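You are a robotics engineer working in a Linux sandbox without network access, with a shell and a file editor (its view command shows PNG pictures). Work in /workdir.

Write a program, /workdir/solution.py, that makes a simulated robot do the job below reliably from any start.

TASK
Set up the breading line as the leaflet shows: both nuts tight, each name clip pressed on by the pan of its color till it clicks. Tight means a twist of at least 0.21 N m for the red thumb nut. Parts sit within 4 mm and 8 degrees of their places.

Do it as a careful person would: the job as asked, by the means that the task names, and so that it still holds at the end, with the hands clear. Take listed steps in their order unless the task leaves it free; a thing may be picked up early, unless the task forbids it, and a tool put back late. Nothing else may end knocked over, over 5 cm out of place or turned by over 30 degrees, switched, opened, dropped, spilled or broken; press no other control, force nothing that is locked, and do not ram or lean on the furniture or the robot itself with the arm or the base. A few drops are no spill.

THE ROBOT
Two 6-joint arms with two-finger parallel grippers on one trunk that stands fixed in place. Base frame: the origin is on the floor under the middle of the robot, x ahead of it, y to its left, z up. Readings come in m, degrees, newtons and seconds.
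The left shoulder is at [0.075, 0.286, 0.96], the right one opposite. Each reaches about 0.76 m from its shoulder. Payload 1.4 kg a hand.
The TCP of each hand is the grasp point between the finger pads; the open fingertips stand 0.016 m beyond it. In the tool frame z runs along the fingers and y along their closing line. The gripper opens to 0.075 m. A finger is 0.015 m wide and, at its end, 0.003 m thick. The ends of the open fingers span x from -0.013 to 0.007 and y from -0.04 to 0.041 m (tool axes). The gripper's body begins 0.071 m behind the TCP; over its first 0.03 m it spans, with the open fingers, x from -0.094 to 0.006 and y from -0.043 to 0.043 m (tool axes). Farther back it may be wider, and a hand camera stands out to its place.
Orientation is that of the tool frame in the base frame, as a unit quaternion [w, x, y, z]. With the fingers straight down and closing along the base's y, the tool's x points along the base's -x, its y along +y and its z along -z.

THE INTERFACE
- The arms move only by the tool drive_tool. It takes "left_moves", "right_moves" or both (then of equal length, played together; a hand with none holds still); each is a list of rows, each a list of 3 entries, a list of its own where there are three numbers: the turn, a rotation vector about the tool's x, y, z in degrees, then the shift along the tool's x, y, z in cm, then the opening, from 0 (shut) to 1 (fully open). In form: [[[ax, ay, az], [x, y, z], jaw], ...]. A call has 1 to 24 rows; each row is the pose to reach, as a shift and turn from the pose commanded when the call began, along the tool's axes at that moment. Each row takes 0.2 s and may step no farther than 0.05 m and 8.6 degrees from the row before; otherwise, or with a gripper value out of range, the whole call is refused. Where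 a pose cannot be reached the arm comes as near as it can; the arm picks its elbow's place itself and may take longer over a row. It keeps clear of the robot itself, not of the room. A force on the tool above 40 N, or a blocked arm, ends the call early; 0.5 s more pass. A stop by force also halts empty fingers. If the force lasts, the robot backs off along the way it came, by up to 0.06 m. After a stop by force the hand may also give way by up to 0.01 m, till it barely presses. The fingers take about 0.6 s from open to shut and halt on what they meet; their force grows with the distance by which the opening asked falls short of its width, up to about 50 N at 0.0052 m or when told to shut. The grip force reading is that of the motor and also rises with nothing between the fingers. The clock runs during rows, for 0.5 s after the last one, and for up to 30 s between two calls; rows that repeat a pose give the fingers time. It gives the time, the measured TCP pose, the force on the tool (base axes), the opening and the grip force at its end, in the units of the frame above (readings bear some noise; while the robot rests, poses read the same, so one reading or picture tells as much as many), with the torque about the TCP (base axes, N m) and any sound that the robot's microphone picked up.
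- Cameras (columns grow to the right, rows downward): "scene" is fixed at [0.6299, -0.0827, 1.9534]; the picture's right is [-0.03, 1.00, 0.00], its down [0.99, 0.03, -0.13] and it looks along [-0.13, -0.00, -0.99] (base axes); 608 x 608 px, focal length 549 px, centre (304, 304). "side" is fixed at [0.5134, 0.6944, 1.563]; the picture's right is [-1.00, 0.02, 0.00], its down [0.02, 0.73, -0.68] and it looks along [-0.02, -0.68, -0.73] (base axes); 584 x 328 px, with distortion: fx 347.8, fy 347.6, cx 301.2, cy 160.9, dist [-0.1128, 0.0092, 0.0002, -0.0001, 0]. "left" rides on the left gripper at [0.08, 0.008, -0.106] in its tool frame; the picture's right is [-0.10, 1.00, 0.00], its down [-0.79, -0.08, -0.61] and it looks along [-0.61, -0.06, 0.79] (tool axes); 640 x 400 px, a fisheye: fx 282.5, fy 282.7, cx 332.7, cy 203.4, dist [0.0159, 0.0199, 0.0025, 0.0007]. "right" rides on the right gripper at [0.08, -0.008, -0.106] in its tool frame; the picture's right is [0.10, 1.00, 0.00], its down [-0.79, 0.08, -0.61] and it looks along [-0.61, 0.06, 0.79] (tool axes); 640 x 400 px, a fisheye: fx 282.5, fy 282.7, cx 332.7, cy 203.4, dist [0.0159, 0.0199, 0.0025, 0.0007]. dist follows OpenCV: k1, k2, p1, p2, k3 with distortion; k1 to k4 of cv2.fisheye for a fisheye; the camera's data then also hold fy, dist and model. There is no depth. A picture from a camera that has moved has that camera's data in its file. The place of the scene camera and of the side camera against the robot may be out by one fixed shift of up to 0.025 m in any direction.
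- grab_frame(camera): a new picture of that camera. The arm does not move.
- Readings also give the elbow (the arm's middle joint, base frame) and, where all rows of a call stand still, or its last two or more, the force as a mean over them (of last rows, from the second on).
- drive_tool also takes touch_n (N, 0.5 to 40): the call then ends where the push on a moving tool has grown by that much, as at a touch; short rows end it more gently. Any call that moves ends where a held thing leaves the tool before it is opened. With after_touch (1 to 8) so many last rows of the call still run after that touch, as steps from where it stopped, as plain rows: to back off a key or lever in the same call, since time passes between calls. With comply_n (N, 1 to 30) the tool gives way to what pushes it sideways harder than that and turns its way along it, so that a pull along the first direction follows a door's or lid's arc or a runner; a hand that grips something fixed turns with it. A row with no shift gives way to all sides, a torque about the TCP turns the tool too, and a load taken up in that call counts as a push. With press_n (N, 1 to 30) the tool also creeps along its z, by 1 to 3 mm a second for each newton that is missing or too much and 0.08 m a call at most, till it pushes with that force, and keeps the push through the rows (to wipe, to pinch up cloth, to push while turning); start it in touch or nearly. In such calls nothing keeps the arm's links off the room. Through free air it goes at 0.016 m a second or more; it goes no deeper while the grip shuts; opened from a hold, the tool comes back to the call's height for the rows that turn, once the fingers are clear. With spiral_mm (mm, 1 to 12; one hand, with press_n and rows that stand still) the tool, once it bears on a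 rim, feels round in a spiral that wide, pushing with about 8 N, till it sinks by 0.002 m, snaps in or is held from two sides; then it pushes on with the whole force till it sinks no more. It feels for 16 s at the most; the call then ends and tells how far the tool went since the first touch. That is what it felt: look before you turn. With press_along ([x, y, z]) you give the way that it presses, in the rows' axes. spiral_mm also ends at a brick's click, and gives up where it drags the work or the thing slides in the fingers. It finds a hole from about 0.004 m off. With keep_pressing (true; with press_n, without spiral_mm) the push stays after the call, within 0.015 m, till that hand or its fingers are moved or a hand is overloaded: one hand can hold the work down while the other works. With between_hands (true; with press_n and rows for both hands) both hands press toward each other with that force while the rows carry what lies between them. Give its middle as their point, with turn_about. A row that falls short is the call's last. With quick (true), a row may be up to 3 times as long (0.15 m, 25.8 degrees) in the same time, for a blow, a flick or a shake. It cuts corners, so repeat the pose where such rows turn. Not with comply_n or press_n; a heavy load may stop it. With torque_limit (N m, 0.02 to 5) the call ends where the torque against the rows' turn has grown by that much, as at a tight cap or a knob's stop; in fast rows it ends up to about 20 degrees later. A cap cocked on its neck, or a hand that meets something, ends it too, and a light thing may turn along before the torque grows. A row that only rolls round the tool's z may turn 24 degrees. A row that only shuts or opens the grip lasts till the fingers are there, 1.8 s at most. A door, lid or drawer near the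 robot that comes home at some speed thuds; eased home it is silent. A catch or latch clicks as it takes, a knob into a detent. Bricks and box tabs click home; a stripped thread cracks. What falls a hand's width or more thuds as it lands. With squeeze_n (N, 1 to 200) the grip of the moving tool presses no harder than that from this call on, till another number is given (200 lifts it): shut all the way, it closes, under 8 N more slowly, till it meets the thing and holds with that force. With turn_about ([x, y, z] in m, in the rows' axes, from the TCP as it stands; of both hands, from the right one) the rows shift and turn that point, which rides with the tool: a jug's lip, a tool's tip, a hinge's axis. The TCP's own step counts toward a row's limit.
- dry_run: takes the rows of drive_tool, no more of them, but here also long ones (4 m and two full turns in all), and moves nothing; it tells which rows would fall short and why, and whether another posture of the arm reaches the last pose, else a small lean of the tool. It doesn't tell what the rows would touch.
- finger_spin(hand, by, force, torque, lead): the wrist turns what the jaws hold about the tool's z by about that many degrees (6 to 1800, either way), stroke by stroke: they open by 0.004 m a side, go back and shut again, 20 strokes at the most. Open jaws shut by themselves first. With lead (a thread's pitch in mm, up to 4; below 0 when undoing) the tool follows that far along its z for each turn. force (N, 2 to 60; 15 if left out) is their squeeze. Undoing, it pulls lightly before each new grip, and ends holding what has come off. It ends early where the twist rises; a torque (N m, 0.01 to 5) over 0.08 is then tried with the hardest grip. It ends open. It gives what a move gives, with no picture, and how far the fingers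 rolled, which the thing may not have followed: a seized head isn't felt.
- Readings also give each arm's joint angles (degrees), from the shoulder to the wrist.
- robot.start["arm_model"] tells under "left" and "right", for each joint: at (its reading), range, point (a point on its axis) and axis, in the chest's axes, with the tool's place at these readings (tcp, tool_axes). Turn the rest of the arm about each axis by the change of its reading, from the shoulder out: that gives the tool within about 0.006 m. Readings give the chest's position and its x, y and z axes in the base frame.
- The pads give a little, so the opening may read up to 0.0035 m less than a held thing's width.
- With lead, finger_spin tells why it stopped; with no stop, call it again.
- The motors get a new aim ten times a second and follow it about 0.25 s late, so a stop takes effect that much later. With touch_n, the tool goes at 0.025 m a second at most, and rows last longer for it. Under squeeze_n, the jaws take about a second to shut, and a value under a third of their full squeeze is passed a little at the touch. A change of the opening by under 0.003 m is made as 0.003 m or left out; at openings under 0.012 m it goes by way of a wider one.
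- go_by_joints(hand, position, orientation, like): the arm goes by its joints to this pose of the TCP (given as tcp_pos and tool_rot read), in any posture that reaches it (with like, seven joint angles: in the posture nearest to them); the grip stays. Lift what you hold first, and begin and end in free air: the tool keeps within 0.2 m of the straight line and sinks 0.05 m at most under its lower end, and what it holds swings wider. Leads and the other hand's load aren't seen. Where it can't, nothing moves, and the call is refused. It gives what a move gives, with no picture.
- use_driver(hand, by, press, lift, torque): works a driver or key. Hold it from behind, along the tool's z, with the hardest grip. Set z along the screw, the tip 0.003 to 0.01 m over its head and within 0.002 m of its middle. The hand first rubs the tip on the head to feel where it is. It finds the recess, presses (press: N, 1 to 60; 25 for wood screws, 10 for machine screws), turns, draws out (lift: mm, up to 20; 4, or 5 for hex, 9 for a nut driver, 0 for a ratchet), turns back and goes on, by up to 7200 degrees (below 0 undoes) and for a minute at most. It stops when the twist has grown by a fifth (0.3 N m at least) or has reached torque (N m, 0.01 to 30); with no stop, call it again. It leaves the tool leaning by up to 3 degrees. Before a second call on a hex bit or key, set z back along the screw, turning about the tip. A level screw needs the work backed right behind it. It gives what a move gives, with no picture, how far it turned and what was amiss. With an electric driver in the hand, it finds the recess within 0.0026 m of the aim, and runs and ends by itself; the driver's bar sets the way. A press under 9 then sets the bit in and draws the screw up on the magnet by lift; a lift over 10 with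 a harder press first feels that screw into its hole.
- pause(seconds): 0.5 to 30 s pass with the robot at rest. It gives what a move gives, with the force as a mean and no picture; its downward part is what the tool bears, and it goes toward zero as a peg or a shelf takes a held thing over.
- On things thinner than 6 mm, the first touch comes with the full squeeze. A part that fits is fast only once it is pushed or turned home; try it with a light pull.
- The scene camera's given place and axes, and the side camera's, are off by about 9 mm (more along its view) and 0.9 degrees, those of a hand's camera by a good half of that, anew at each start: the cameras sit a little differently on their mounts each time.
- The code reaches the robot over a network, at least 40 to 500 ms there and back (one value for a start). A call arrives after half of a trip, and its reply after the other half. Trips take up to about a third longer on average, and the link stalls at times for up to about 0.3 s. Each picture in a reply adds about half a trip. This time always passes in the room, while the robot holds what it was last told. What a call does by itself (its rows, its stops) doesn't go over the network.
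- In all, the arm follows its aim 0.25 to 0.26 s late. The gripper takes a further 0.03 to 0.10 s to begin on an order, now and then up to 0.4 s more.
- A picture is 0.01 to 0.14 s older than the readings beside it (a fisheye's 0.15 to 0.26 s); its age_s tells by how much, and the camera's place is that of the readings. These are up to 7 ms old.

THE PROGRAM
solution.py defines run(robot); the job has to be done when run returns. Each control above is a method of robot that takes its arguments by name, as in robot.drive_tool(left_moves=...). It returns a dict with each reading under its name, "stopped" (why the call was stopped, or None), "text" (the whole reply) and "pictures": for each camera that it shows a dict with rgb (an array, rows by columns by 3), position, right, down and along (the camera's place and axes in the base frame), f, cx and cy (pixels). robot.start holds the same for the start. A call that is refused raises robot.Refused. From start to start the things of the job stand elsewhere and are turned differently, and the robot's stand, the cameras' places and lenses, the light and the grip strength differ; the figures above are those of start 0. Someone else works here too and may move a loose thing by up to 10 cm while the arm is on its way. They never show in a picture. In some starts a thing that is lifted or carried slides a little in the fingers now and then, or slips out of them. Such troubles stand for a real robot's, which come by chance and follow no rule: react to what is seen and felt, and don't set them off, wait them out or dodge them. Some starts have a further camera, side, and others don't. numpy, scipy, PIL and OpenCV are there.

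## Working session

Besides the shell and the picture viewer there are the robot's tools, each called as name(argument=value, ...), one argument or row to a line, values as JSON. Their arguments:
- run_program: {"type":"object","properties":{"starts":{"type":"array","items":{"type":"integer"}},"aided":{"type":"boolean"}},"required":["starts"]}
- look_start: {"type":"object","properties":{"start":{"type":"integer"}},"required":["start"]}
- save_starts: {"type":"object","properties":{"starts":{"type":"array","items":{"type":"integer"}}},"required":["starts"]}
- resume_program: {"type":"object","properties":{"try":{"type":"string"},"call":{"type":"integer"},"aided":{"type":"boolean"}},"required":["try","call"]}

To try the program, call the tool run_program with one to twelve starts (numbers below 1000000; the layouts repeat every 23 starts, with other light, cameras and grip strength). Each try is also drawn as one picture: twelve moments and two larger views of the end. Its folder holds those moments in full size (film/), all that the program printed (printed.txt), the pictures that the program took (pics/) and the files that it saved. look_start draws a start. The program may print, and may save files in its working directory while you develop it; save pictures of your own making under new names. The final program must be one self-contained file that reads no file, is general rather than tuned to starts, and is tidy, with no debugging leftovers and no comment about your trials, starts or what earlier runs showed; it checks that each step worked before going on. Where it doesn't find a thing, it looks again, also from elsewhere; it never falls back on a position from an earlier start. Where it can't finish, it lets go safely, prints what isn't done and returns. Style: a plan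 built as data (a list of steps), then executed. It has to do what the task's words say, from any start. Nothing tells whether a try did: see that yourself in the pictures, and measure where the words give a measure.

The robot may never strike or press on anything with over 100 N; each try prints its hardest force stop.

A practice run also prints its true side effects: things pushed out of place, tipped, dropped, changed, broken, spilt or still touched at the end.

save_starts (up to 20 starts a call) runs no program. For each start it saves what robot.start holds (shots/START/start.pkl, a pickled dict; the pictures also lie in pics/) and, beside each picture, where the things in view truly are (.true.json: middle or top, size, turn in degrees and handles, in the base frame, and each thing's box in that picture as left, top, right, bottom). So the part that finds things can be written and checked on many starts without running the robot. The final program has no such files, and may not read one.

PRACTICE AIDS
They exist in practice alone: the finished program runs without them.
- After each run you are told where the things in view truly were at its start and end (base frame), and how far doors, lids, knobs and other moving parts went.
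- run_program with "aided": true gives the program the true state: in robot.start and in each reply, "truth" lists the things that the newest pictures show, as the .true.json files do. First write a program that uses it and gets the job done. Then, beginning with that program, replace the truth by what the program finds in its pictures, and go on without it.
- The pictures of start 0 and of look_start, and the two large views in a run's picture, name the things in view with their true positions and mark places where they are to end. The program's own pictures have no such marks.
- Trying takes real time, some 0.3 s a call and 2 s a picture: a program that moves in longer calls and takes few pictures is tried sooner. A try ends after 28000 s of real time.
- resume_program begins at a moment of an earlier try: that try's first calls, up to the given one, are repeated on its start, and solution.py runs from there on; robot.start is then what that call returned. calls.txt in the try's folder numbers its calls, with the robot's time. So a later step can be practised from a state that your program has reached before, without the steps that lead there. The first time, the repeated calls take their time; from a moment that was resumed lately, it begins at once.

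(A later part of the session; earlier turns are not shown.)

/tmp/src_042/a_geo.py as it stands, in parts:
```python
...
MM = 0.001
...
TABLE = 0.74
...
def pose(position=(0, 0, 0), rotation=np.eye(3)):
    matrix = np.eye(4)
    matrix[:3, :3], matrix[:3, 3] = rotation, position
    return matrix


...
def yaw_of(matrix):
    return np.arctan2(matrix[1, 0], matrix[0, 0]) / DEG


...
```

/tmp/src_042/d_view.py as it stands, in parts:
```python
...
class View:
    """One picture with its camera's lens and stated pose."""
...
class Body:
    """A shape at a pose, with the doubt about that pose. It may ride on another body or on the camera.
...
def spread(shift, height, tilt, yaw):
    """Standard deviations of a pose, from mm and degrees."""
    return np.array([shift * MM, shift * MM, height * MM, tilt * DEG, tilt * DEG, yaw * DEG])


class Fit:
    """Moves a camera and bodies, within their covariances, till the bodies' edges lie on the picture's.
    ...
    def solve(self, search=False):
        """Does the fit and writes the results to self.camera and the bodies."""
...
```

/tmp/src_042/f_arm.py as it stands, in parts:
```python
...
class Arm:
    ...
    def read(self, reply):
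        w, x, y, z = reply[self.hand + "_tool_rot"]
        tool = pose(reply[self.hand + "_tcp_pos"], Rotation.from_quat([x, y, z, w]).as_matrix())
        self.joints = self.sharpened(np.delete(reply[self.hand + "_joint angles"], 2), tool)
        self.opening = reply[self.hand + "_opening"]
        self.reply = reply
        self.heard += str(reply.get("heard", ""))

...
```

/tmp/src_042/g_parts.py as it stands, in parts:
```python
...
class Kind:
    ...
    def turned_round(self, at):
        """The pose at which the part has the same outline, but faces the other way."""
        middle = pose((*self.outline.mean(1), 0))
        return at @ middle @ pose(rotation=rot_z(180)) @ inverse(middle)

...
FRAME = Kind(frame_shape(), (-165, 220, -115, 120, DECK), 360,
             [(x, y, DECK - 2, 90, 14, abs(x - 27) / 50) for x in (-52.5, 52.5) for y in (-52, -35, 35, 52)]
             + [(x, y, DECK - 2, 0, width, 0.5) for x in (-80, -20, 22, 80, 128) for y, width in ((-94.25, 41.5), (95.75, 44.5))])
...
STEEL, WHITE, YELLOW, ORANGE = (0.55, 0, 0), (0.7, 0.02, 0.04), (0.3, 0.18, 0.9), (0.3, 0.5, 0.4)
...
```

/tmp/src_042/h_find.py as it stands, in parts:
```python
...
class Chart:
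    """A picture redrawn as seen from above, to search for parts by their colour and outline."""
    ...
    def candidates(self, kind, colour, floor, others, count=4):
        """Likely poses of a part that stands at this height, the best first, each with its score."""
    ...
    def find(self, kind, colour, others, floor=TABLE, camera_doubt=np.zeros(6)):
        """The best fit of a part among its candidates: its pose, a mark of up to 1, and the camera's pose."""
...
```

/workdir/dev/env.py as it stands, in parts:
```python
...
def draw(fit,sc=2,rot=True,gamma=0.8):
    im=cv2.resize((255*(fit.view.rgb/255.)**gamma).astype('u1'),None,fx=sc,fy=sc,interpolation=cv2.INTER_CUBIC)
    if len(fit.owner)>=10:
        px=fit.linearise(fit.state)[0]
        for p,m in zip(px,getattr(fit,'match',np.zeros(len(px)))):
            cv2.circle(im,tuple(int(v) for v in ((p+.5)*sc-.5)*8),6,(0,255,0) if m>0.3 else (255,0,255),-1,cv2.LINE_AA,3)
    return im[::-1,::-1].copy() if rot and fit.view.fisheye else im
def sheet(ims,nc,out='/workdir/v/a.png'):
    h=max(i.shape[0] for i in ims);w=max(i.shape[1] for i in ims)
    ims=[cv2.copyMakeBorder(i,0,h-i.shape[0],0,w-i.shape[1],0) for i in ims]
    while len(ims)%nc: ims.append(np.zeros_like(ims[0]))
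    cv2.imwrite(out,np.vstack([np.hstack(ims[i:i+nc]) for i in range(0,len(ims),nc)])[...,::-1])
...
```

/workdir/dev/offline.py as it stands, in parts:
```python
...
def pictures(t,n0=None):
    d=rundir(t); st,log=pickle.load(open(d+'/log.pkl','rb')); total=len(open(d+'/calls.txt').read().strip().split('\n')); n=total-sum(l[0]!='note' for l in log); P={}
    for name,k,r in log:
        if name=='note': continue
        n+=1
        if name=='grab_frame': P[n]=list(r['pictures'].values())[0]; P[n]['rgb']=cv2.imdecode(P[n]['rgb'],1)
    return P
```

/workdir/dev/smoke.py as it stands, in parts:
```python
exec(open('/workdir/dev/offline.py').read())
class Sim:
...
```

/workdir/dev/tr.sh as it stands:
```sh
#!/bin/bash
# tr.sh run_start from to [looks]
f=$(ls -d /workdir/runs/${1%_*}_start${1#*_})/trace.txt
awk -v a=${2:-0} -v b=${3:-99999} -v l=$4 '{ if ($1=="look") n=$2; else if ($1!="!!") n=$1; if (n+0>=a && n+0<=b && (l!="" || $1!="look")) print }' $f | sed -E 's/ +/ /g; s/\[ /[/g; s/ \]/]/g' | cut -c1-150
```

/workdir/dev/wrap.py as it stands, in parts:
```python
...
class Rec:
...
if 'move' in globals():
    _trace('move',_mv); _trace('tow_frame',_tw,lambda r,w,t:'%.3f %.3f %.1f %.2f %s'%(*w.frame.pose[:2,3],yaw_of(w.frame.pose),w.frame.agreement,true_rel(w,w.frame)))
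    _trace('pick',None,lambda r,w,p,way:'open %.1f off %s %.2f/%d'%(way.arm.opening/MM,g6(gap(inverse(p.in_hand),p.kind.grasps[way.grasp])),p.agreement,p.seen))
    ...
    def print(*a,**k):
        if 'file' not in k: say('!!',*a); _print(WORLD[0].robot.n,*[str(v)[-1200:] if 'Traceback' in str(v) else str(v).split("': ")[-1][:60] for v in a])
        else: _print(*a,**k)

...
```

run_program(
  starts=[117,120,121,128,130,131,133,134,123,124,126,127],
  aided=true,
)

```text
start 117: the program ran to its end; ended at 3483 s after 1266 calls; force stops 0; side effects: none; picture: runs/042_start117/film.png
truly, at the start (base frame, m): breading frame middle [0.667, 0.012, 0.778], turned -87.0 degrees; white breading pan middle [0.594, 0.389, 0.765], turned 1.0 degrees; yellow breading pan middle [0.789, 0.372, 0.765], turned -112.0 degrees; orange breading pan middle [0.46, 0.376, 0.765], turned -177.0 degrees; sifting grid middle [0.689, -0.257, 0.761], turned 94.0 degrees; draining grid middle [0.546, -0.282, 0.761], turned 21.0 degrees; drip bridge middle [0.474, -0.441, 0.755], turned -163.0 degrees; drip bridge middle [0.46, -0.25, 0.755], turned -1.0 degrees; fork cup middle [0.77, -0.384, 0.782], turned -160.0 degrees; splash guard middle [0.494, 0.053, 0.777], turned 92.0 degrees; starch name clip middle [0.424, 0.104, 0.747], turned -44.0 degrees; egg name clip middle [0.423, 0.171, 0.747], turned -71.0 degrees; crumbs name clip middle [0.42, 0.017, 0.747], turned -54.0 degrees; red thumb nut middle [0.547, 0.254, 0.748], turned -79.0 degrees; red thumb nut middle [0.502, -0.154, 0.748], turned -153.0 degrees
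truly, at the end (base frame, m): breading frame middle [0.496, 0.021, 0.778], turned -90.0 degrees; white breading pan middle [0.494, 0.152, 0.776], turned -90.0 degrees; yellow breading pan middle [0.495, 0.049, 0.776], turned -90.0 degrees; orange breading pan middle [0.495, -0.057, 0.776], turned 90.0 degrees; sifting grid middle [0.496, 0.154, 0.776], turned 91.0 degrees; draining grid middle [0.498, 0.05, 0.776], turned 90.0 degrees; drip bridge middle [0.497, 0.1, 0.805], turned -90.0 degrees; drip bridge middle [0.496, -0.004, 0.805], turned -90.0 degrees; fork cup middle [0.525, -0.14, 0.788], turned -176.0 degrees; splash guard middle [0.594, 0.049, 0.835], turned -90.0 degrees; starch name clip middle [0.396, 0.153, 0.805], turned -90.0 degrees; egg name clip middle [0.397, 0.048, 0.805], turned -90.0 degrees; crumbs name clip middle [0.397, -0.057, 0.805], turned 90.0 degrees; red thumb nut middle [0.592, 0.158, 0.812], turned -97.0 degrees; red thumb nut middle [0.593, -0.062, 0.812], turned 165.0 degrees
1047 the bridge 2 does not sit right

start 120: the program ran to its end; ended at 3374 s after 1330 calls; force stops 0; side effects: none; picture: runs/042_start120/film.png
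truly, at the start (base frame, m): breading frame middle [0.65, 0.058, 0.778], turned -94.0 degrees; white breading pan middle [0.548, 0.406, 0.765], turned 0.0 degrees; yellow breading pan middle [0.703, 0.329, 0.765], turned 86.0 degrees; orange breading pan middle [0.411, 0.368, 0.765], turned -6.0 degrees; sifting grid middle [0.771, -0.226, 0.761], turned 125.0 degrees; draining grid middle [0.578, -0.224, 0.761], turned 0.0 degrees; drip bridge middle [0.497, -0.28, 0.755], turned -178.0 degrees; drip bridge middle [0.406, -0.285, 0.755], turned -15.0 degrees; fork cup middle [0.664, -0.354, 0.782], turned 136.0 degrees; splash guard middle [0.476, 0.05, 0.777], turned -93.0 degrees; starch name clip middle [0.371, 0.07, 0.747], turned -88.0 degrees; egg name clip middle [0.395, 0.17, 0.747], turned -10.0 degrees; crumbs name clip middle [0.393, -0.045, 0.747], turned -29.0 degrees; red thumb nut middle [0.416, 0.25, 0.748], turned 119.0 degrees; red thumb nut middle [0.382, -0.13, 0.748], turned -95.0 degrees
truly, at the end (base frame, m): breading frame middle [0.445, 0.032, 0.778], turned -92.0 degrees; white breading pan middle [0.446, 0.163, 0.776], turned -92.0 degrees; yellow breading pan middle [0.444, 0.059, 0.776], turned 89.0 degrees; orange breading pan middle [0.441, -0.046, 0.776], turned -91.0 degrees; sifting grid middle [0.445, 0.16, 0.776], turned -92.0 degrees; draining grid middle [0.445, 0.061, 0.776], turned -92.0 degrees; drip bridge middle [0.443, 0.111, 0.805], turned 89.0 degrees; drip bridge middle [0.442, 0.007, 0.805], turned -91.0 degrees; fork cup middle [0.47, -0.128, 0.788], turned -169.0 degrees; splash guard middle [0.544, 0.057, 0.835], turned -91.0 degrees; starch name clip middle [0.349, 0.167, 0.805], turned -91.0 degrees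; egg name clip middle [0.346, 0.062, 0.805], turned -91.0 degrees; crumbs name clip middle [0.343, -0.043, 0.805], turned 88.0 degrees; red thumb nut middle [0.545, 0.167, 0.812], turned 117.0 degrees; red thumb nut middle [0.539, -0.053, 0.812], turned -121.0 degrees
929 the orange pan is not where it was expected

start 121: the program ran to its end; ended at 3223 s after 1267 calls; force stops 0; side effects: none; picture: runs/042_start121/film.png
truly, at the start (base frame, m): breading frame middle [0.656, -0.071, 0.778], turned 86.0 degrees; white breading pan middle [0.549, 0.245, 0.765], turned 0.0 degrees; yellow breading pan middle [0.794, 0.253, 0.765], turned 144.0 degrees; orange breading pan middle [0.408, 0.185, 0.765], turned -6.0 degrees; sifting grid middle [0.735, -0.429, 0.761], turned 29.0 degrees; draining grid middle [0.707, -0.564, 0.761], turned -81.0 degrees; drip bridge middle [0.408, -0.399, 0.755], turned 8.0 degrees; drip bridge middle [0.449, -0.548, 0.755], turned -21.0 degrees; fork cup middle [0.561, -0.316, 0.782], turned -156.0 degrees; splash guard middle [0.466, -0.103, 0.777], turned -90.0 degrees; starch name clip middle [0.407, -0.095, 0.747], turned 68.0 degrees; egg name clip middle [0.379, -0.02, 0.747], turned -97.0 degrees; crumbs name clip middle [0.41, -0.168, 0.747], turned -102.0 degrees; red thumb nut middle [0.377, 0.051, 0.748], turned -23.0 degrees; red thumb nut middle [0.392, -0.3, 0.748], turned -119.0 degrees
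truly, at the end (base frame, m): breading frame middle [0.442, -0.179, 0.778], turned 89.0 degrees; white breading pan middle [0.442, -0.312, 0.776], turned 89.0 degrees; yellow breading pan middle [0.444, -0.207, 0.776], turned -91.0 degrees; orange breading pan middle [0.445, -0.101, 0.776], turned 89.0 degrees; sifting grid middle [0.441, -0.312, 0.776], turned 88.0 degrees; draining grid middle [0.444, -0.207, 0.776], turned 88.0 degrees; drip bridge middle [0.444, -0.259, 0.805], turned 89.0 degrees; drip bridge middle [0.446, -0.155, 0.805], turned 89.0 degrees; fork cup middle [0.416, -0.02, 0.788], turned -125.0 degrees; splash guard middle [0.343, -0.205, 0.835], turned 89.0 degrees; starch name clip middle [0.539, -0.313, 0.805], turned 88.0 degrees; egg name clip middle [0.541, -0.208, 0.805], turned -90.0 degrees; crumbs name clip middle [0.543, -0.103, 0.805], turned -91.0 degrees; red thumb nut middle [0.347, -0.095, 0.812], turned 80.0 degrees; red thumb nut middle [0.343, -0.315, 0.812], turned -134.0 degrees
526 the right arm was stopped: stopped in row 21 (right hand): t
751 the right arm was stopped: stopped in row 21 (right hand): t
958 the right arm was stopped: stopped in row 8 (right hand): th
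1016 the sifting grid is not where it was expected

start 128: the program ran to its end; ended at 3197 s after 1216 calls; force stops 0; side effects: none; picture: runs/042_start128/film.png
truly, at the start (base frame, m): breading frame middle [0.643, 0.079, 0.778], turned -98.0 degrees; white breading pan middle [0.563, 0.424, 0.765], turned 8.0 degrees; yellow breading pan middle [0.749, 0.459, 0.765], turned -90.0 degrees; orange breading pan middle [0.419, 0.466, 0.765], turned 11.0 degrees; sifting grid middle [0.705, -0.317, 0.761], turned 4.0 degrees; draining grid middle [0.559, -0.302, 0.761], turned -36.0 degrees; drip bridge middle [0.439, -0.457, 0.755], turned 83.0 degrees; drip bridge middle [0.529, -0.197, 0.755], turned -94.0 degrees; fork cup middle [0.389, -0.377, 0.782], turned 49.0 degrees; splash guard middle [0.446, 0.084, 0.777], turned -91.0 degrees; starch name clip middle [0.363, 0.085, 0.747], turned -89.0 degrees; egg name clip middle [0.381, 0.228, 0.747], turned -151.0 degrees; crumbs name clip middle [0.392, 0.008, 0.747], turned -106.0 degrees; red thumb nut middle [0.439, 0.306, 0.748], turned -110.0 degrees; red thumb nut middle [0.378, -0.125, 0.748], turned -60.0 degrees
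truly, at the end (base frame, m): breading frame middle [0.447, -0.047, 0.778], turned -89.0 degrees; white breading pan middle [0.444, 0.086, 0.776], turned -89.0 degrees; yellow breading pan middle [0.445, -0.019, 0.776], turned -89.0 degrees; orange breading pan middle [0.447, -0.125, 0.776], turned -89.0 degrees; sifting grid middle [0.446, 0.086, 0.776], turned 91.0 degrees; draining grid middle [0.446, -0.02, 0.776], turned -88.0 degrees; drip bridge middle [0.446, -0.073, 0.805], turned 91.0 degrees; drip bridge middle [0.442, 0.034, 0.805], turned -89.0 degrees; fork cup middle [0.476, -0.206, 0.788], turned 2.0 degrees; splash guard middle [0.544, -0.019, 0.835], turned -89.0 degrees; starch name clip middle [0.346, 0.084, 0.805], turned -89.0 degrees; egg name clip middle [0.347, -0.021, 0.805], turned 91.0 degrees; crumbs name clip middle [0.348, -0.126, 0.805], turned -89.0 degrees; red thumb nut middle [0.542, 0.091, 0.812], turned -161.0 degrees; red thumb nut middle [0.544, -0.129, 0.812], turned -172.0 degrees
47 the bridge 2 is not where it was expected
1101 the cup is not where it was expected
1137 the cup does not sit right
1168 the cup does not sit right

start 130: the program ran to its end; ended at 762 s after 277 calls; force stops 0; side effects: none; picture: runs/042_start130/film.png
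truly, at the start (base frame, m): breading frame middle [0.724, 0.034, 0.778], turned -88.0 degrees; white breading pan middle [0.55, 0.325, 0.765], turned 0.0 degrees; yellow breading pan middle [0.719, 0.358, 0.765], turned -132.0 degrees; orange breading pan middle [0.414, 0.343, 0.765], turned -172.0 degrees; sifting grid middle [0.782, -0.291, 0.761], turned -97.0 degrees; draining grid middle [0.576, -0.404, 0.761], turned -103.0 degrees; drip bridge middle [0.594, -0.269, 0.755], turned 68.0 degrees; drip bridge middle [0.423, -0.301, 0.755], turned -162.0 degrees; fork cup middle [0.488, -0.503, 0.782], turned -94.0 degrees; splash guard middle [0.443, 0.0, 0.777], turned -90.0 degrees; starch name clip middle [0.373, 0.077, 0.747], turned 13.0 degrees; egg name clip middle [0.529, -0.034, 0.747], turned -52.0 degrees; crumbs name clip middle [0.39, -0.092, 0.747], turned 102.0 degrees; red thumb nut middle [0.515, 0.153, 0.748], turned -147.0 degrees; red thumb nut middle [0.493, -0.16, 0.748], turned 177.0 degrees
truly, at the end (base frame, m): breading frame middle [0.724, 0.034, 0.778], turned -88.0 degrees; white breading pan middle [0.55, 0.325, 0.765], turned 0.0 degrees; yellow breading pan middle [0.719, 0.358, 0.765], turned -132.0 degrees; orange breading pan middle [0.414, 0.343, 0.765], turned -172.0 degrees; sifting grid middle [0.782, -0.291, 0.761], turned -97.0 degrees; draining grid middle [0.576, -0.404, 0.761], turned -103.0 degrees; drip bridge middle [0.594, -0.269, 0.755], turned 68.0 degrees; drip bridge middle [0.423, -0.301, 0.755], turned -162.0 degrees; fork cup middle [0.488, -0.503, 0.782], turned -94.0 degrees; splash guard middle [0.443, 0.0, 0.777], turned -90.0 degrees; starch name clip middle [0.373, 0.077, 0.747], turned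 13.0 degrees; egg name clip middle [0.368, -0.003, 0.747], turned -91.0 degrees; crumbs name clip middle [0.39, -0.092, 0.747], turned 102.0 degrees; red thumb nut middle [0.374, 0.193, 0.748], turned -102.0 degrees; red thumb nut middle [0.365, -0.186, 0.748], turned -152.0 degrees
117 the fingers do not get round the frame
147 the fingers do not get round the frame
179 the fingers do not get round the frame
209 the fingers do not get round the frame
240 the fingers do not get round the frame
271 the fingers do not get round the frame
277 NOT DONE bring the frame within reach

start 131: the program ran to its end; ended at 3285 s after 1307 calls; force stops 0; side effects: none; picture: runs/042_start131/film.png
truly, at the start (base frame, m): breading frame middle [0.644, 0.014, 0.778], turned -84.0 degrees; white breading pan middle [0.545, 0.331, 0.765], turned -4.0 degrees; yellow breading pan middle [0.771, 0.334, 0.765], turned -162.0 degrees; orange breading pan middle [0.408, 0.355, 0.765], turned -5.0 degrees; sifting grid middle [0.722, -0.307, 0.761], turned 159.0 degrees; draining grid middle [0.742, -0.491, 0.761], turned 109.0 degrees; drip bridge middle [0.461, -0.454, 0.755], turned -174.0 degrees; drip bridge middle [0.38, -0.306, 0.755], turned 1.0 degrees; fork cup middle [0.575, -0.268, 0.782], turned -122.0 degrees; splash guard middle [0.458, -0.056, 0.777], turned -97.0 degrees; starch name clip middle [0.376, 0.1, 0.747], turned -107.0 degrees; egg name clip middle [0.475, 0.187, 0.747], turned -73.0 degrees; crumbs name clip middle [0.392, 0.014, 0.747], turned -79.0 degrees; red thumb nut middle [0.414, 0.171, 0.748], turned 51.0 degrees; red thumb nut middle [0.465, -0.284, 0.748], turned 1.0 degrees
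truly, at the end (base frame, m): breading frame middle [0.453, -0.032, 0.778], turned -89.0 degrees; white breading pan middle [0.45, 0.101, 0.776], turned -89.0 degrees; yellow breading pan middle [0.452, -0.004, 0.776], turned -90.0 degrees; orange breading pan middle [0.454, -0.11, 0.776], turned -90.0 degrees; sifting grid middle [0.455, 0.1, 0.776], turned -89.0 degrees; draining grid middle [0.456, -0.006, 0.776], turned 91.0 degrees; drip bridge middle [0.453, -0.058, 0.805], turned -89.0 degrees; drip bridge middle [0.453, 0.049, 0.805], turned 91.0 degrees; fork cup middle [0.484, -0.192, 0.788], turned -104.0 degrees; splash guard middle [0.551, -0.004, 0.835], turned -89.0 degrees; starch name clip middle [0.352, 0.099, 0.805], turned -89.0 degrees; egg name clip middle [0.354, -0.006, 0.805], turned -90.0 degrees; crumbs name clip middle [0.355, -0.111, 0.805], turned -89.0 degrees; red thumb nut middle [0.548, 0.107, 0.812], turned 17.0 degrees; red thumb nut middle [0.551, -0.113, 0.812], turned -15.0 degrees
147 the egg clip is not where it was expected

start 133: the program ran to its end; ended at 650 s after 220 calls; force stops 0; side effects: none; picture: runs/042_start133/film.png
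truly, at the start (base frame, m): breading frame middle [0.617, 0.141, 0.778], turned -95.0 degrees; white breading pan middle [0.531, 0.463, 0.765], turned -4.0 degrees; yellow breading pan middle [0.735, 0.479, 0.765], turned 52.0 degrees; orange breading pan middle [0.385, 0.5, 0.765], turned -9.0 degrees; sifting grid middle [0.673, -0.146, 0.761], turned -5.0 degrees; draining grid middle [0.48, -0.146, 0.761], turned 120.0 degrees; drip bridge middle [0.608, -0.394, 0.755], turned 159.0 degrees; drip bridge middle [0.354, -0.154, 0.755], turned 153.0 degrees; fork cup middle [0.401, -0.336, 0.782], turned 35.0 degrees; splash guard middle [0.429, 0.216, 0.777], turned 90.0 degrees; starch name clip middle [0.383, 0.099, 0.747], turned -85.0 degrees; egg name clip middle [0.351, 0.234, 0.747], turned 158.0 degrees; crumbs name clip middle [0.398, -0.03, 0.747], turned 69.0 degrees; red thumb nut middle [0.342, 0.383, 0.748], turned -109.0 degrees; red thumb nut middle [0.334, 0.059, 0.748], turned 153.0 degrees
truly, at the end (base frame, m): breading frame middle [0.617, 0.141, 0.778], turned -95.0 degrees; white breading pan middle [0.531, 0.463, 0.765], turned -4.0 degrees; yellow breading pan middle [0.735, 0.479, 0.765], turned 52.0 degrees; orange breading pan middle [0.385, 0.5, 0.765], turned -9.0 degrees; sifting grid middle [0.673, -0.146, 0.761], turned -5.0 degrees; draining grid middle [0.48, -0.146, 0.761], turned 120.0 degrees; drip bridge middle [0.608, -0.394, 0.755], turned 159.0 degrees; drip bridge middle [0.354, -0.154, 0.755], turned 153.0 degrees; fork cup middle [0.401, -0.336, 0.782], turned 35.0 degrees; splash guard middle [0.433, 0.217, 0.777], turned 88.0 degrees; starch name clip middle [0.388, -0.229, 0.747], turned 120.0 degrees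; egg name clip middle [0.335, -0.104, 0.747], turned 61.0 degrees; crumbs name clip middle [0.518, -0.282, 0.747], turned -30.0 degrees; red thumb nut middle [0.342, 0.383, 0.748], turned -109.0 degrees; red thumb nut middle [0.417, 0.383, 0.748], turned 167.0 degrees
24 the guard is not where it was expected
123 the frame is not where it was expected
132 the frame is not where it was expected
151 the fingers did not close on the frame
168 something is in the way of the left hand
185 something is in the way of the left hand
215 the fingers did not close on the frame
220 NOT DONE bring the frame within reach

start 134: the program ran to its end; ended at 3252 s after 1425 calls; force stops 0; side effects: none; picture: runs/042_start134/film.png
truly, at the start (base frame, m): breading frame middle [0.573, 0.119, 0.778], turned 100.0 degrees; white breading pan middle [0.448, 0.443, 0.765], turned 7.0 degrees; yellow breading pan middle [0.699, 0.451, 0.765], turned -94.0 degrees; orange breading pan middle [0.316, 0.442, 0.765], turned -4.0 degrees; sifting grid middle [0.576, -0.238, 0.761], turned 90.0 degrees; draining grid middle [0.43, -0.24, 0.761], turned -73.0 degrees; drip bridge middle [0.456, -0.34, 0.755], turned 105.0 degrees; drip bridge middle [0.283, -0.193, 0.755], turned -11.0 degrees; fork cup middle [0.65, -0.163, 0.782], turned -18.0 degrees; splash guard middle [0.33, 0.179, 0.777], turned -90.0 degrees; starch name clip middle [0.285, 0.083, 0.747], turned -90.0 degrees; egg name clip middle [0.266, 0.272, 0.747], turned 71.0 degrees; crumbs name clip middle [0.381, -0.053, 0.747], turned 94.0 degrees; red thumb nut middle [0.387, 0.308, 0.748], turned 147.0 degrees; red thumb nut middle [0.41, -0.153, 0.748], turned 71.0 degrees
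truly, at the end (base frame, m): breading frame middle [0.402, 0.125, 0.778], turned 85.0 degrees; white breading pan middle [0.391, -0.006, 0.776], turned -95.0 degrees; yellow breading pan middle [0.4, 0.097, 0.776], turned -95.0 degrees; orange breading pan middle [0.411, 0.203, 0.776], turned -96.0 degrees; sifting grid middle [0.393, -0.006, 0.776], turned 85.0 degrees; draining grid middle [0.405, 0.095, 0.776], turned -96.0 degrees; drip bridge middle [0.398, 0.047, 0.805], turned 85.0 degrees; drip bridge middle [0.407, 0.149, 0.805], turned 84.0 degrees; fork cup middle [0.389, 0.286, 0.788], turned 51.0 degrees; splash guard middle [0.303, 0.106, 0.835], turned 85.0 degrees; starch name clip middle [0.489, -0.016, 0.805], turned -95.0 degrees; egg name clip middle [0.499, 0.088, 0.805], turned -96.0 degrees; crumbs name clip middle [0.509, 0.193, 0.805], turned 84.0 degrees; red thumb nut middle [0.314, 0.216, 0.812], turned 56.0 degrees; red thumb nut middle [0.293, -0.003, 0.812], turned 76.0 degrees
358 the guard does not go onto its seat
381 the guard is not where it was expected

start 123: the program ran to its end; ended at 2335 s after 917 calls; force stops 0; side effects: none; picture: runs/042_start123/film.png
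truly, at the start (base frame, m): breading frame middle [0.657, -0.027, 0.778], turned -79.0 degrees; white breading pan middle [0.534, 0.299, 0.765], turned -2.0 degrees; yellow breading pan middle [0.698, 0.358, 0.765], turned 40.0 degrees; orange breading pan middle [0.401, 0.332, 0.765], turned -170.0 degrees; sifting grid middle [0.778, -0.411, 0.761], turned 77.0 degrees; draining grid middle [0.58, -0.356, 0.761], turned 11.0 degrees; drip bridge middle [0.424, -0.406, 0.755], turned 61.0 degrees; drip bridge middle [0.569, -0.488, 0.755], turned 88.0 degrees; fork cup middle [0.67, -0.302, 0.782], turned -174.0 degrees; splash guard middle [0.459, -0.028, 0.777], turned -93.0 degrees; starch name clip middle [0.383, -0.036, 0.747], turned 87.0 degrees; egg name clip middle [0.396, 0.045, 0.747], turned -88.0 degrees; crumbs name clip middle [0.36, -0.161, 0.747], turned -82.0 degrees; red thumb nut middle [0.424, 0.174, 0.748], turned -88.0 degrees; red thumb nut middle [0.438, -0.262, 0.748], turned 103.0 degrees
truly, at the end (base frame, m): breading frame middle [0.443, -0.059, 0.778], turned -91.0 degrees; white breading pan middle [0.449, 0.103, 0.819], turned -46.0 degrees; yellow breading pan middle [0.698, 0.358, 0.765], turned 40.0 degrees; orange breading pan middle [0.441, -0.137, 0.776], turned 89.0 degrees; sifting grid middle [0.778, -0.411, 0.761], turned 77.0 degrees; draining grid middle [0.58, -0.356, 0.761], turned 11.0 degrees; drip bridge middle [0.424, -0.406, 0.755], turned 61.0 degrees; drip bridge middle [0.569, -0.488, 0.755], turned 88.0 degrees; fork cup middle [0.67, -0.302, 0.782], turned -174.0 degrees; splash guard middle [0.541, -0.033, 0.835], turned -91.0 degrees; starch name clip middle [0.48, -0.333, 0.747], turned 61.0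 degrees; egg name clip middle [0.358, 0.189, 0.747], turned -89.0 degrees; crumbs name clip middle [0.371, -0.477, 0.747], turned 150.0 degrees; red thumb nut middle [0.542, 0.077, 0.812], turned -115.0 degrees; red thumb nut middle [0.538, -0.143, 0.812], turned 71.0 degrees
832 the left arm was stopped: stopped in row 22 (left hand): the
840 the white pan is not where it was expected
849 the white pan is not where it was expected
893 the white pan is not where it was expected
902 the white pan is not where it was expected
911 the white pan is not where it was expected
917 NOT DONE hang the pans in the frame

start 124: the program ran to its end; ended at 3374 s after 1354 calls; force stops 0; side effects: none; picture: runs/042_start124/film.png
truly, at the start (base frame, m): breading frame middle [0.696, 0.017, 0.778], turned -92.0 degrees; white breading pan middle [0.614, 0.354, 0.765], turned -9.0 degrees; yellow breading pan middle [0.795, 0.377, 0.765], turned 171.0 degrees; orange breading pan middle [0.47, 0.414, 0.765], turned 0.0 degrees; sifting grid middle [0.685, -0.269, 0.761], turned -3.0 degrees; draining grid middle [0.606, -0.436, 0.761], turned -118.0 degrees; drip bridge middle [0.553, -0.258, 0.755], turned -94.0 degrees; drip bridge middle [0.448, -0.276, 0.755], turned 11.0 degrees; fork cup middle [0.473, -0.482, 0.782], turned 114.0 degrees; splash guard middle [0.501, 0.046, 0.777], turned -90.0 degrees; starch name clip middle [0.437, 0.031, 0.747], turned 160.0 degrees; egg name clip middle [0.416, 0.087, 0.747], turned -22.0 degrees; crumbs name clip middle [0.434, -0.033, 0.747], turned 69.0 degrees; red thumb nut middle [0.489, 0.239, 0.748], turned -27.0 degrees; red thumb nut middle [0.47, -0.135, 0.748], turned 7.0 degrees
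truly, at the end (base frame, m): breading frame middle [0.488, 0.0, 0.778], turned -88.0 degrees; white breading pan middle [0.481, 0.133, 0.776], turned -88.0 degrees; yellow breading pan middle [0.487, 0.027, 0.776], turned -88.0 degrees; orange breading pan middle [0.489, -0.077, 0.776], turned -88.0 degrees; sifting grid middle [0.481, 0.132, 0.776], turned 92.0 degrees; draining grid middle [0.49, 0.028, 0.776], turned -88.0 degrees; drip bridge middle [0.49, -0.026, 0.805], turned -88.0 degrees; drip bridge middle [0.486, 0.081, 0.805], turned 92.0 degrees; fork cup middle [0.523, -0.159, 0.788], turned 147.0 degrees; splash guard middle [0.585, 0.032, 0.835], turned -88.0 degrees; starch name clip middle [0.384, 0.129, 0.805], turned 92.0 degrees; egg name clip middle [0.388, 0.024, 0.805], turned -87.0 degrees; crumbs name clip middle [0.392, -0.081, 0.805], turned 91.0 degrees; red thumb nut middle [0.58, 0.141, 0.812], turned -74.0 degrees; red thumb nut middle [0.588, -0.079, 0.812], turned -48.0 degrees
924 the right arm was stopped: stopped in row 15 (right hand): t
940 the fingers did not close on the nut 2

start 126: the program ran to its end; ended at 4096 s after 1485 calls; force stops 0; side effects: none; picture: runs/042_start126/film.png
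truly, at the start (base frame, m): breading frame middle [0.692, 0.005, 0.778], turned -77.0 degrees; white breading pan middle [0.555, 0.338, 0.765], turned -1.0 degrees; yellow breading pan middle [0.732, 0.427, 0.765], turned -170.0 degrees; orange breading pan middle [0.42, 0.325, 0.765], turned 0.0 degrees; sifting grid middle [0.711, -0.438, 0.761], turned -83.0 degrees; draining grid middle [0.61, -0.29, 0.761], turned 12.0 degrees; drip bridge middle [0.743, -0.283, 0.755], turned -93.0 degrees; drip bridge middle [0.405, -0.266, 0.755], turned 6.0 degrees; fork cup middle [0.471, -0.445, 0.782], turned 134.0 degrees; splash guard middle [0.457, 0.016, 0.777], turned -88.0 degrees; starch name clip middle [0.369, -0.027, 0.747], turned -118.0 degrees; egg name clip middle [0.387, 0.162, 0.747], turned 142.0 degrees; crumbs name clip middle [0.387, -0.089, 0.747], turned 4.0 degrees; red thumb nut middle [0.471, 0.2, 0.748], turned -153.0 degrees; red thumb nut middle [0.415, -0.162, 0.748], turned 120.0 degrees
truly, at the end (base frame, m): breading frame middle [0.446, 0.026, 0.778], turned -91.0 degrees; white breading pan middle [0.444, 0.157, 0.776], turned -91.0 degrees; yellow breading pan middle [0.443, 0.054, 0.776], turned 89.0 degrees; orange breading pan middle [0.444, -0.052, 0.776], turned -91.0 degrees; sifting grid middle [0.444, 0.159, 0.776], turned -91.0 degrees; draining grid middle [0.442, 0.054, 0.776], turned 90.0 degrees; drip bridge middle [0.446, 0.108, 0.805], turned -90.0 degrees; drip bridge middle [0.443, 0.001, 0.805], turned -90.0 degrees; fork cup middle [0.472, -0.135, 0.788], turned 89.0 degrees; splash guard middle [0.543, 0.053, 0.835], turned -90.0 degrees; starch name clip middle [0.347, 0.159, 0.805], turned -90.0 degrees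; egg name clip middle [0.346, 0.054, 0.805], turned 90.0 degrees; crumbs name clip middle [0.345, -0.051, 0.805], turned 89.0 degrees; red thumb nut middle [0.543, 0.163, 0.812], turned -8.0 degrees; red thumb nut middle [0.541, -0.057, 0.812], turned -133.0 degrees
182 the left arm was stopped: out of reach
369 the nut 1 is not where it was expected
1168 the fingers do not get round the sifting grid

start 127: the program ran to its end; ended at 3571 s after 1500 calls; force stops 0; side effects: none; picture: runs/042_start127/film.png
truly, at the start (base frame, m): breading frame middle [0.642, -0.126, 0.778], turned -86.0 degrees; white breading pan middle [0.553, 0.2, 0.765], turned -2.0 degrees; yellow breading pan middle [0.716, 0.214, 0.765], turned -178.0 degrees; orange breading pan middle [0.408, 0.201, 0.765], turned -23.0 degrees; sifting grid middle [0.742, -0.432, 0.761], turned -179.0 degrees; draining grid middle [0.682, -0.552, 0.761], turned -88.0 degrees; drip bridge middle [0.628, -0.418, 0.755], turned 19.0 degrees; drip bridge middle [0.466, -0.519, 0.755], turned -6.0 degrees; fork cup middle [0.38, -0.399, 0.782], turned 59.0 degrees; splash guard middle [0.459, -0.082, 0.777], turned -97.0 degrees; starch name clip middle [0.453, -0.293, 0.747], turned -159.0 degrees; egg name clip middle [0.362, -0.09, 0.747], turned 152.0 degrees; crumbs name clip middle [0.373, -0.316, 0.747], turned -95.0 degrees; red thumb nut middle [0.375, -0.005, 0.748], turned 158.0 degrees; red thumb nut middle [0.455, -0.389, 0.748], turned 71.0 degrees
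truly, at the end (base frame, m): breading frame middle [0.427, -0.119, 0.778], turned -89.0 degrees; white breading pan middle [0.424, 0.012, 0.776], turned 91.0 degrees; yellow breading pan middle [0.425, -0.091, 0.776], turned 91.0 degrees; orange breading pan middle [0.426, -0.196, 0.776], turned -89.0 degrees; sifting grid middle [0.427, 0.011, 0.776], turned -89.0 degrees; draining grid middle [0.426, -0.092, 0.776], turned -89.0 degrees; drip bridge middle [0.427, -0.038, 0.805], turned 91.0 degrees; drip bridge middle [0.427, -0.143, 0.805], turned 91.0 degrees; fork cup middle [0.457, -0.278, 0.788], turned 111.0 degrees; splash guard middle [0.524, -0.091, 0.835], turned -89.0 degrees; starch name clip middle [0.325, 0.012, 0.805], turned -90.0 degrees; egg name clip middle [0.327, -0.093, 0.805], turned 91.0 degrees; crumbs name clip middle [0.328, -0.198, 0.805], turned -90.0 degrees; red thumb nut middle [0.525, -0.2, 0.812], turned 40.0 degrees; red thumb nut middle [0.521, 0.02, 0.812], turned 28.0 degrees
1096 the sifting grid is not where it was expected
1184 the bridge 2 is not where it was expected
1243 the bridge 2 does not sit right
```

```bash
cd /workdir; for s in 130 133; do echo == $s; dev/tr.sh 042_$s 0 999 | cut -c1-140; done
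```

```text
== 130
 24 92s look_down_on -> 
 24 92s move nut 1 left p20 h0 t0 cost 12.3 spot 0.37 0.21 0.74
 33 118s pick -> open 26.6 off [-0.5 0.1 -1.1 0. -0.1 0.] 0.80/41
 37 126s close_in -> nut 1 (-143.8 -298.8 z12.9 yaw131.2 tilt0.2) 0.75/41 TRUE(-142 -341 z11 yaw-14 tilt0)
 38 128s let_go nut 1 (-143.8 -298.8 z12.9 yaw131.2 tilt0.2) 0.75/41 TRUE(-144 -343 z0 yaw-14 tilt0)
 42 133s let_go -> nut 1 (-144.7 -300.5 z0.7 yaw131.5 tilt0.1) 0.77/57 TRUE(-144 -343 z0 yaw-14 tilt0)
 42 133s move nut 2 right p10 h1 t0 cost 12.2 spot 0.37 -0.17 0.74
 56 166s pick -> open 26.3 off [-0.8 -0.3 -0.5 -0. 0.9 -0.] 0.71/35
 60 175s close_in -> nut 2 (230.4 -321.6 z11.2 yaw116.5 tilt0.0) 0.75/35 TRUE(233 -361 z10 yaw-64 tilt1)
 61 177s let_go nut 2 (230.4 -321.6 z11.2 yaw116.5 tilt0.0) 0.75/35 TRUE(235 -365 z0 yaw-64 tilt1)
 65 182s let_go -> nut 2 (231.3 -326.0 z1.0 yaw116.3 tilt0.1) 0.78/56 TRUE(235 -365 z0 yaw-64 tilt0)
 65 182s move egg clip left p35 h0 t30 cost 15.3 spot 0.37 0.01 0.74
 81 220s pick -> open 19.3 off [-1.3 0. 1.2 0. 0.6 -0.] 0.00/0
 86 230s close_in -> egg clip (54.0 -309.8 z15.5 yaw176.9 tilt0.3) 0.83/48 TRUE(54 -351 z13 yaw-3 tilt1)
 87 233s let_go egg clip (54.0 -309.8 z15.5 yaw176.9 tilt0.3) 0.83/48 TRUE(51 -356 z1 yaw-3 tilt1)
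 91 238s let_go -> egg clip (52.0 -314.5 z3.1 yaw176.2 tilt0.6) 0.84/76 TRUE(52 -356 z0 yaw-3 tilt0)
 91 238s tow_frame left p50 h4 from 0.678 0.081 -87 to 0.592 0.063 -89
!! Trouble in 'bring the frame within reach': the fingers do not get round the frame
 117 303s recover 
 123 318s recover -> 0.83 0.82 0.81 0.88 0.84 0.76 0.84 0.83 0.90 0.89 0.83 0.83 0.84 0.74
 123 318s tow_frame left p50 h4 from 0.677 0.081 -87 to 0.591 0.063 -89
!! Trouble in 'bring the frame within reach': the fingers do not get round the frame
 147 388s recover 
 153 402s recover -> 0.83 0.82 0.82 0.88 0.84 0.77 0.84 0.83 0.90 0.90 0.83 0.83 0.84 0.75
 153 402s tow_frame right p50 h4 from 0.678 0.081 -87 to 0.591 0.063 -89
!! Trouble in 'bring the frame within reach': the fingers do not get round the frame
 179 481s recover 
 185 495s recover -> 0.83 0.82 0.82 0.88 0.84 0.76 0.84 0.83 0.90 0.90 0.83 0.83 0.84 0.74
 185 495s tow_frame right p50 h4 from 0.678 0.081 -87 to 0.591 0.063 -89
!! Trouble in 'bring the frame within reach': the fingers do not get round the frame
 209 568s recover 
 215 583s recover -> 0.83 0.82 0.82 0.88 0.84 0.77 0.84 0.83 0.90 0.89 0.83 0.83 0.84 0.74
 215 583s tow_frame right p50 h4 from 0.678 0.081 -87 to 0.591 0.063 -89
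!! Trouble in 'bring the frame within reach': the fingers do not get round the frame
 240 658s recover 
 246 672s recover -> 0.83 0.82 0.82 0.88 0.84 0.77 0.84 0.83 0.90 0.89 0.83 0.83 0.84 0.74
 246 672s tow_frame left p50 h4 from 0.678 0.081 -87 to 0.591 0.063 -89
!! Trouble in 'bring the frame within reach': the fingers do not get round the frame
 271 747s recover 
 277 762s recover -> 0.83 0.82 0.82 0.88 0.84 0.77 0.84 0.83 0.90 0.90 0.83 0.83 0.84 0.74
!! NOT DONE bring the frame within reach
 277 762s end
== 133
 24 92s look_down_on -> 
!! Trouble in 'see which way the splash guard faces': the guard is not where it was expected
 24 92s recover 
 30 108s recover -> 0.81 0.82 0.81 0.52 0.63 0.74 0.80 0.77 0.88 0.82 0.86 0.86 0.91 0.62
 33 125s look_down_on -> 
 33 125s move nut 1 left p10 h7 t0 cost 5.9 spot 0.42 0.39 0.74
 43 160s pick -> open 26.2 off [0. 0.1 0.1 -0.3 -0.1 -0.] 0.78/36
 47 169s close_in -> nut 1 (-192.1 -157.5 z10.6 yaw110.6 tilt0.3) 0.76/32 TRUE(-196 -218 z11 yaw-97 tilt1)
 48 172s let_go nut 1 (-192.1 -157.5 z10.6 yaw110.6 tilt0.3) 0.76/32 TRUE(-196 -219 z0 yaw-98 tilt0)
 52 177s let_go -> nut 1 (-193.6 -158.5 z0.2 yaw110.1 tilt0.2) 0.77/50 TRUE(-196 -219 z0 yaw-98 tilt0)
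 52 177s move egg clip left p10 h0 t0 cost 8.2 spot 0.33 -0.10 0.74
 61 195s pick -> open 19.0 off [-1.3 0.1 0.8 -0.1 0. 0.1] 0.82/45
 68 208s close_in -> egg clip (302.6 -199.9 z6.8 yaw155.3 tilt0.2) 0.87/44 TRUE(298 -257 z7 yaw156 tilt1)
 69 211s let_go egg clip (302.6 -199.9 z6.8 yaw155.3 tilt0.2) 0.87/44 TRUE(296 -258 z0 yaw156 tilt1)
 73 216s let_go -> egg clip (300.6 -201.3 z-1.6 yaw155.8 tilt0.1) 0.89/64 TRUE(296 -258 z0 yaw156 tilt0)
 73 216s move crumbs clip right p41 h0 t-15 cost 9.5 spot 0.51 -0.28 0.74
 85 248s pick -> open 19.4 off [0.6 -0.2 -1. -0.4 -0.6 1.] 0.81/31
 90 259s close_in -> crumbs clip (461.7 -6.7 z8.7 yaw65.4 tilt0.2) 0.82/30 TRUE(457 -59 z9 yaw66 tilt0)
 91 262s let_go crumbs clip (461.7 -6.7 z8.7 yaw65.4 tilt0.2) 0.82/30 TRUE(457 -59 z1 yaw66 tilt1)
 95 267s let_go -> crumbs clip (461.7 -6.4 z-0.2 yaw64.7 tilt0.3) 0.85/56 TRUE(458 -60 z0 yaw65 tilt0)
 95 267s move starch clip right p20 h0 t0 cost 9.7 spot 0.39 -0.22 0.74
 106 290s pick -> open 19.0 off [0.5 -0. -0.7 0. 0. -0.3] 0.90/39
 111 304s close_in -> starch clip (416.9 -137.2 z11.3 yaw34.6 tilt0.4) 0.88/39 TRUE(414 -190 z10 yaw-145 tilt1)
 112 306s let_go starch clip (416.9 -137.2 z11.3 yaw34.6 tilt0.4) 0.88/39 TRUE(415 -194 z0 yaw-145 tilt0)
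 116 312s let_go -> starch clip (418.7 -141.4 z0.7 yaw34.5 tilt0.2) 0.80/61 TRUE(416 -194 z0 yaw-145 tilt0)
 116 312s tow_frame left p-12 h12 from 0.561 0.181 -95 to 0.412 0.163 -90
!! Trouble in 'bring the frame within reach': the frame is not where it was expected
 123 341s recover 
 129 355s recover -> 0.81 0.82 0.81 0.53 0.63 0.74 0.80 0.76 0.81 0.81 0.90 0.85 0.92 0.62
 129 355s tow_frame left p0 h12 from 0.556 0.177 -93 to 0.405 0.179 -91
!! Trouble in 'bring the frame within reach': the frame is not where it was expected
 132 380s recover 
 138 394s recover -> 0.81 0.82 0.81 0.52 0.63 0.74 0.80 0.76 0.82 0.81 0.90 0.85 0.92 0.62
 138 394s tow_frame left p0 h12 from 0.556 0.176 -93 to 0.406 0.179 -91
!! Trouble in 'bring the frame within reach': the fingers did not close on the frame
 151 439s recover 
 156 452s recover -> 0.81 0.82 0.81 0.52 0.63 0.74 0.80 0.76 0.82 0.81 0.90 0.85 0.92 0.62
 156 452s tow_frame left p0 h12 from 0.557 0.176 -93 to 0.406 0.179 -91
!! Trouble in 'bring the frame within reach': something is in the way of the left hand
 168 498s recover 
 174 512s recover -> 0.81 0.82 0.81 0.53 0.63 0.74 0.80 0.76 0.82 0.80 0.90 0.85 0.92 0.62
 174 512s tow_frame left p0 h12 from 0.557 0.176 -93 to 0.406 0.179 -91
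!! Trouble in 'bring the frame within reach': something is in the way of the left hand
 185 556s recover 
 191 570s recover -> 0.81 0.82 0.81 0.52 0.63 0.74 0.80 0.76 0.81 0.81 0.90 0.85 0.92 0.62
 191 570s tow_frame left p0 h12 from 0.557 0.176 -93 to 0.406 0.179 -91
!! Trouble in 'bring the frame within reach': the fingers did not close on the frame
 215 636s recover 
 220 650s recover -> 0.81 0.82 0.81 0.53 0.63 0.74 0.80 0.76 0.82 0.81 0.90 0.85 0.92 0.62
!! NOT DONE bring the frame within reach
 220 650s end
```

```bash
cd /workdir && export OMP_NUM_THREADS=1 OPENBLAS_NUM_THREADS=1; ls runs/042_start130/pics | head -12; ls runs/042_start130/fit | head; cat > dev/t_sv.py <<'E'
exec(open('/workdir/dev/offline.py').read())
ims=[]
for t in sys.argv[1:]:
    P=pictures(t.replace('_','_start')); n=min(k for k,p in P.items() if p['rgb'].shape[0]==608); view=View(P[n])
    ch=Chart(view,view.stated); found=ch.candidates(FRAME,STEEL,TABLE,[])
    for at,sc in found:
        for start in (at,FRAME.turned_round(at)):
            b=Body('p',FRAME.shape,start,spread(5,.3,.2,5)); f=Fit(view,view.stated,np.diag(spread(0,20,0,0)**2),[b]).solve(True)
            print(t,'cand',start[:2,3],round(yaw_of(start)),'%.2f'%sc,'->',b.pose[:2,3],'%.1f %.2f'%(yaw_of(b.pose),b.agreement),'cam dz %.0f'%((f.camera-view.stated)[2,3]/MM))
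    at,m,cam=ch.find(FRAME,STEEL,[],TABLE,spread(0,20,0,0)); b=Body('p',FRAME.shape,at,spread(.1,.1,.1,.1)); f=Fit(view,cam,np.zeros((6,6)),[b]).solve()
    ims.append(draw(f,2)[250:1000,200:1000])
sheet(ims,2)
E
python dev/t_sv.py 042_130 042_133
```

```text
000_left.json
000_left.png
000_right.json
000_right.png
000_scene.json
000_scene.png
000_side.json
000_side.png
004_left.json
004_left.png
010_right.json
010_right.png
0011.jpg
0013.jpg
0017.jpg
0019.jpg
0024.jpg
0026.jpg
0028.jpg
0030.jpg
0033.jpg
0035.jpg
042_130 cand [0.67 0.04] -84 0.22 -> [0.66 0.01] -87.2 0.19 cam dz -59
042_130 cand [ 0.68 -0.02] 96 0.22 -> [ 0.68 -0.02] 93.3 0.22 cam dz -14
042_130 cand [ 0.66 -0.01] 90 0.22 -> [ 0.66 -0.01] 97.3 0.14 cam dz -4
042_130 cand [0.65 0.04] -90 0.22 -> [0.66 0.07] -87.0 0.22 cam dz -55
042_130 cand [0.62 0.08] -84 0.22 -> [0.62 0.08] -88.3 0.20 cam dz -15
042_130 cand [0.63 0.03] 96 0.22 -> [0.63 0.02] 89.6 0.12 cam dz -54
042_130 cand [0.62 0.04] -84 0.22 -> [0.62 0.07] -83.6 0.15 cam dz -41
042_130 cand [ 0.63 -0.01] 96 0.22 -> [ 0.64 -0.01] 94.4 0.13 cam dz -14
042_133 cand [0.53 0.19] -90 0.24 -> [0.52 0.18] -95.3 0.27 cam dz -42
042_133 cand [0.54 0.14] 90 0.24 -> [0.54 0.13] 82.0 0.19 cam dz 5
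042_133 cand [0.53 0.1 ] 90 0.24 -> [0.53 0.1 ] 82.5 0.17 cam dz 12
042_133 cand [0.53 0.16] -90 0.24 -> [0.52 0.18] -94.8 0.27 cam dz -43
042_133 cand [0.58 0.1 ] 84 0.23 -> [0.57 0.09] 88.6 0.24 cam dz 33
042_133 cand [0.58 0.15] -96 0.23 -> [0.57 0.16] -79.5 0.21 cam dz -31
042_133 cand [0.58 0.15] -96 0.23 -> [0.55 0.18] -91.4 0.32 cam dz -46
042_133 cand [0.57 0.1 ] 84 0.23 -> [0.57 0.09] 88.6 0.24 cam dz 32
```

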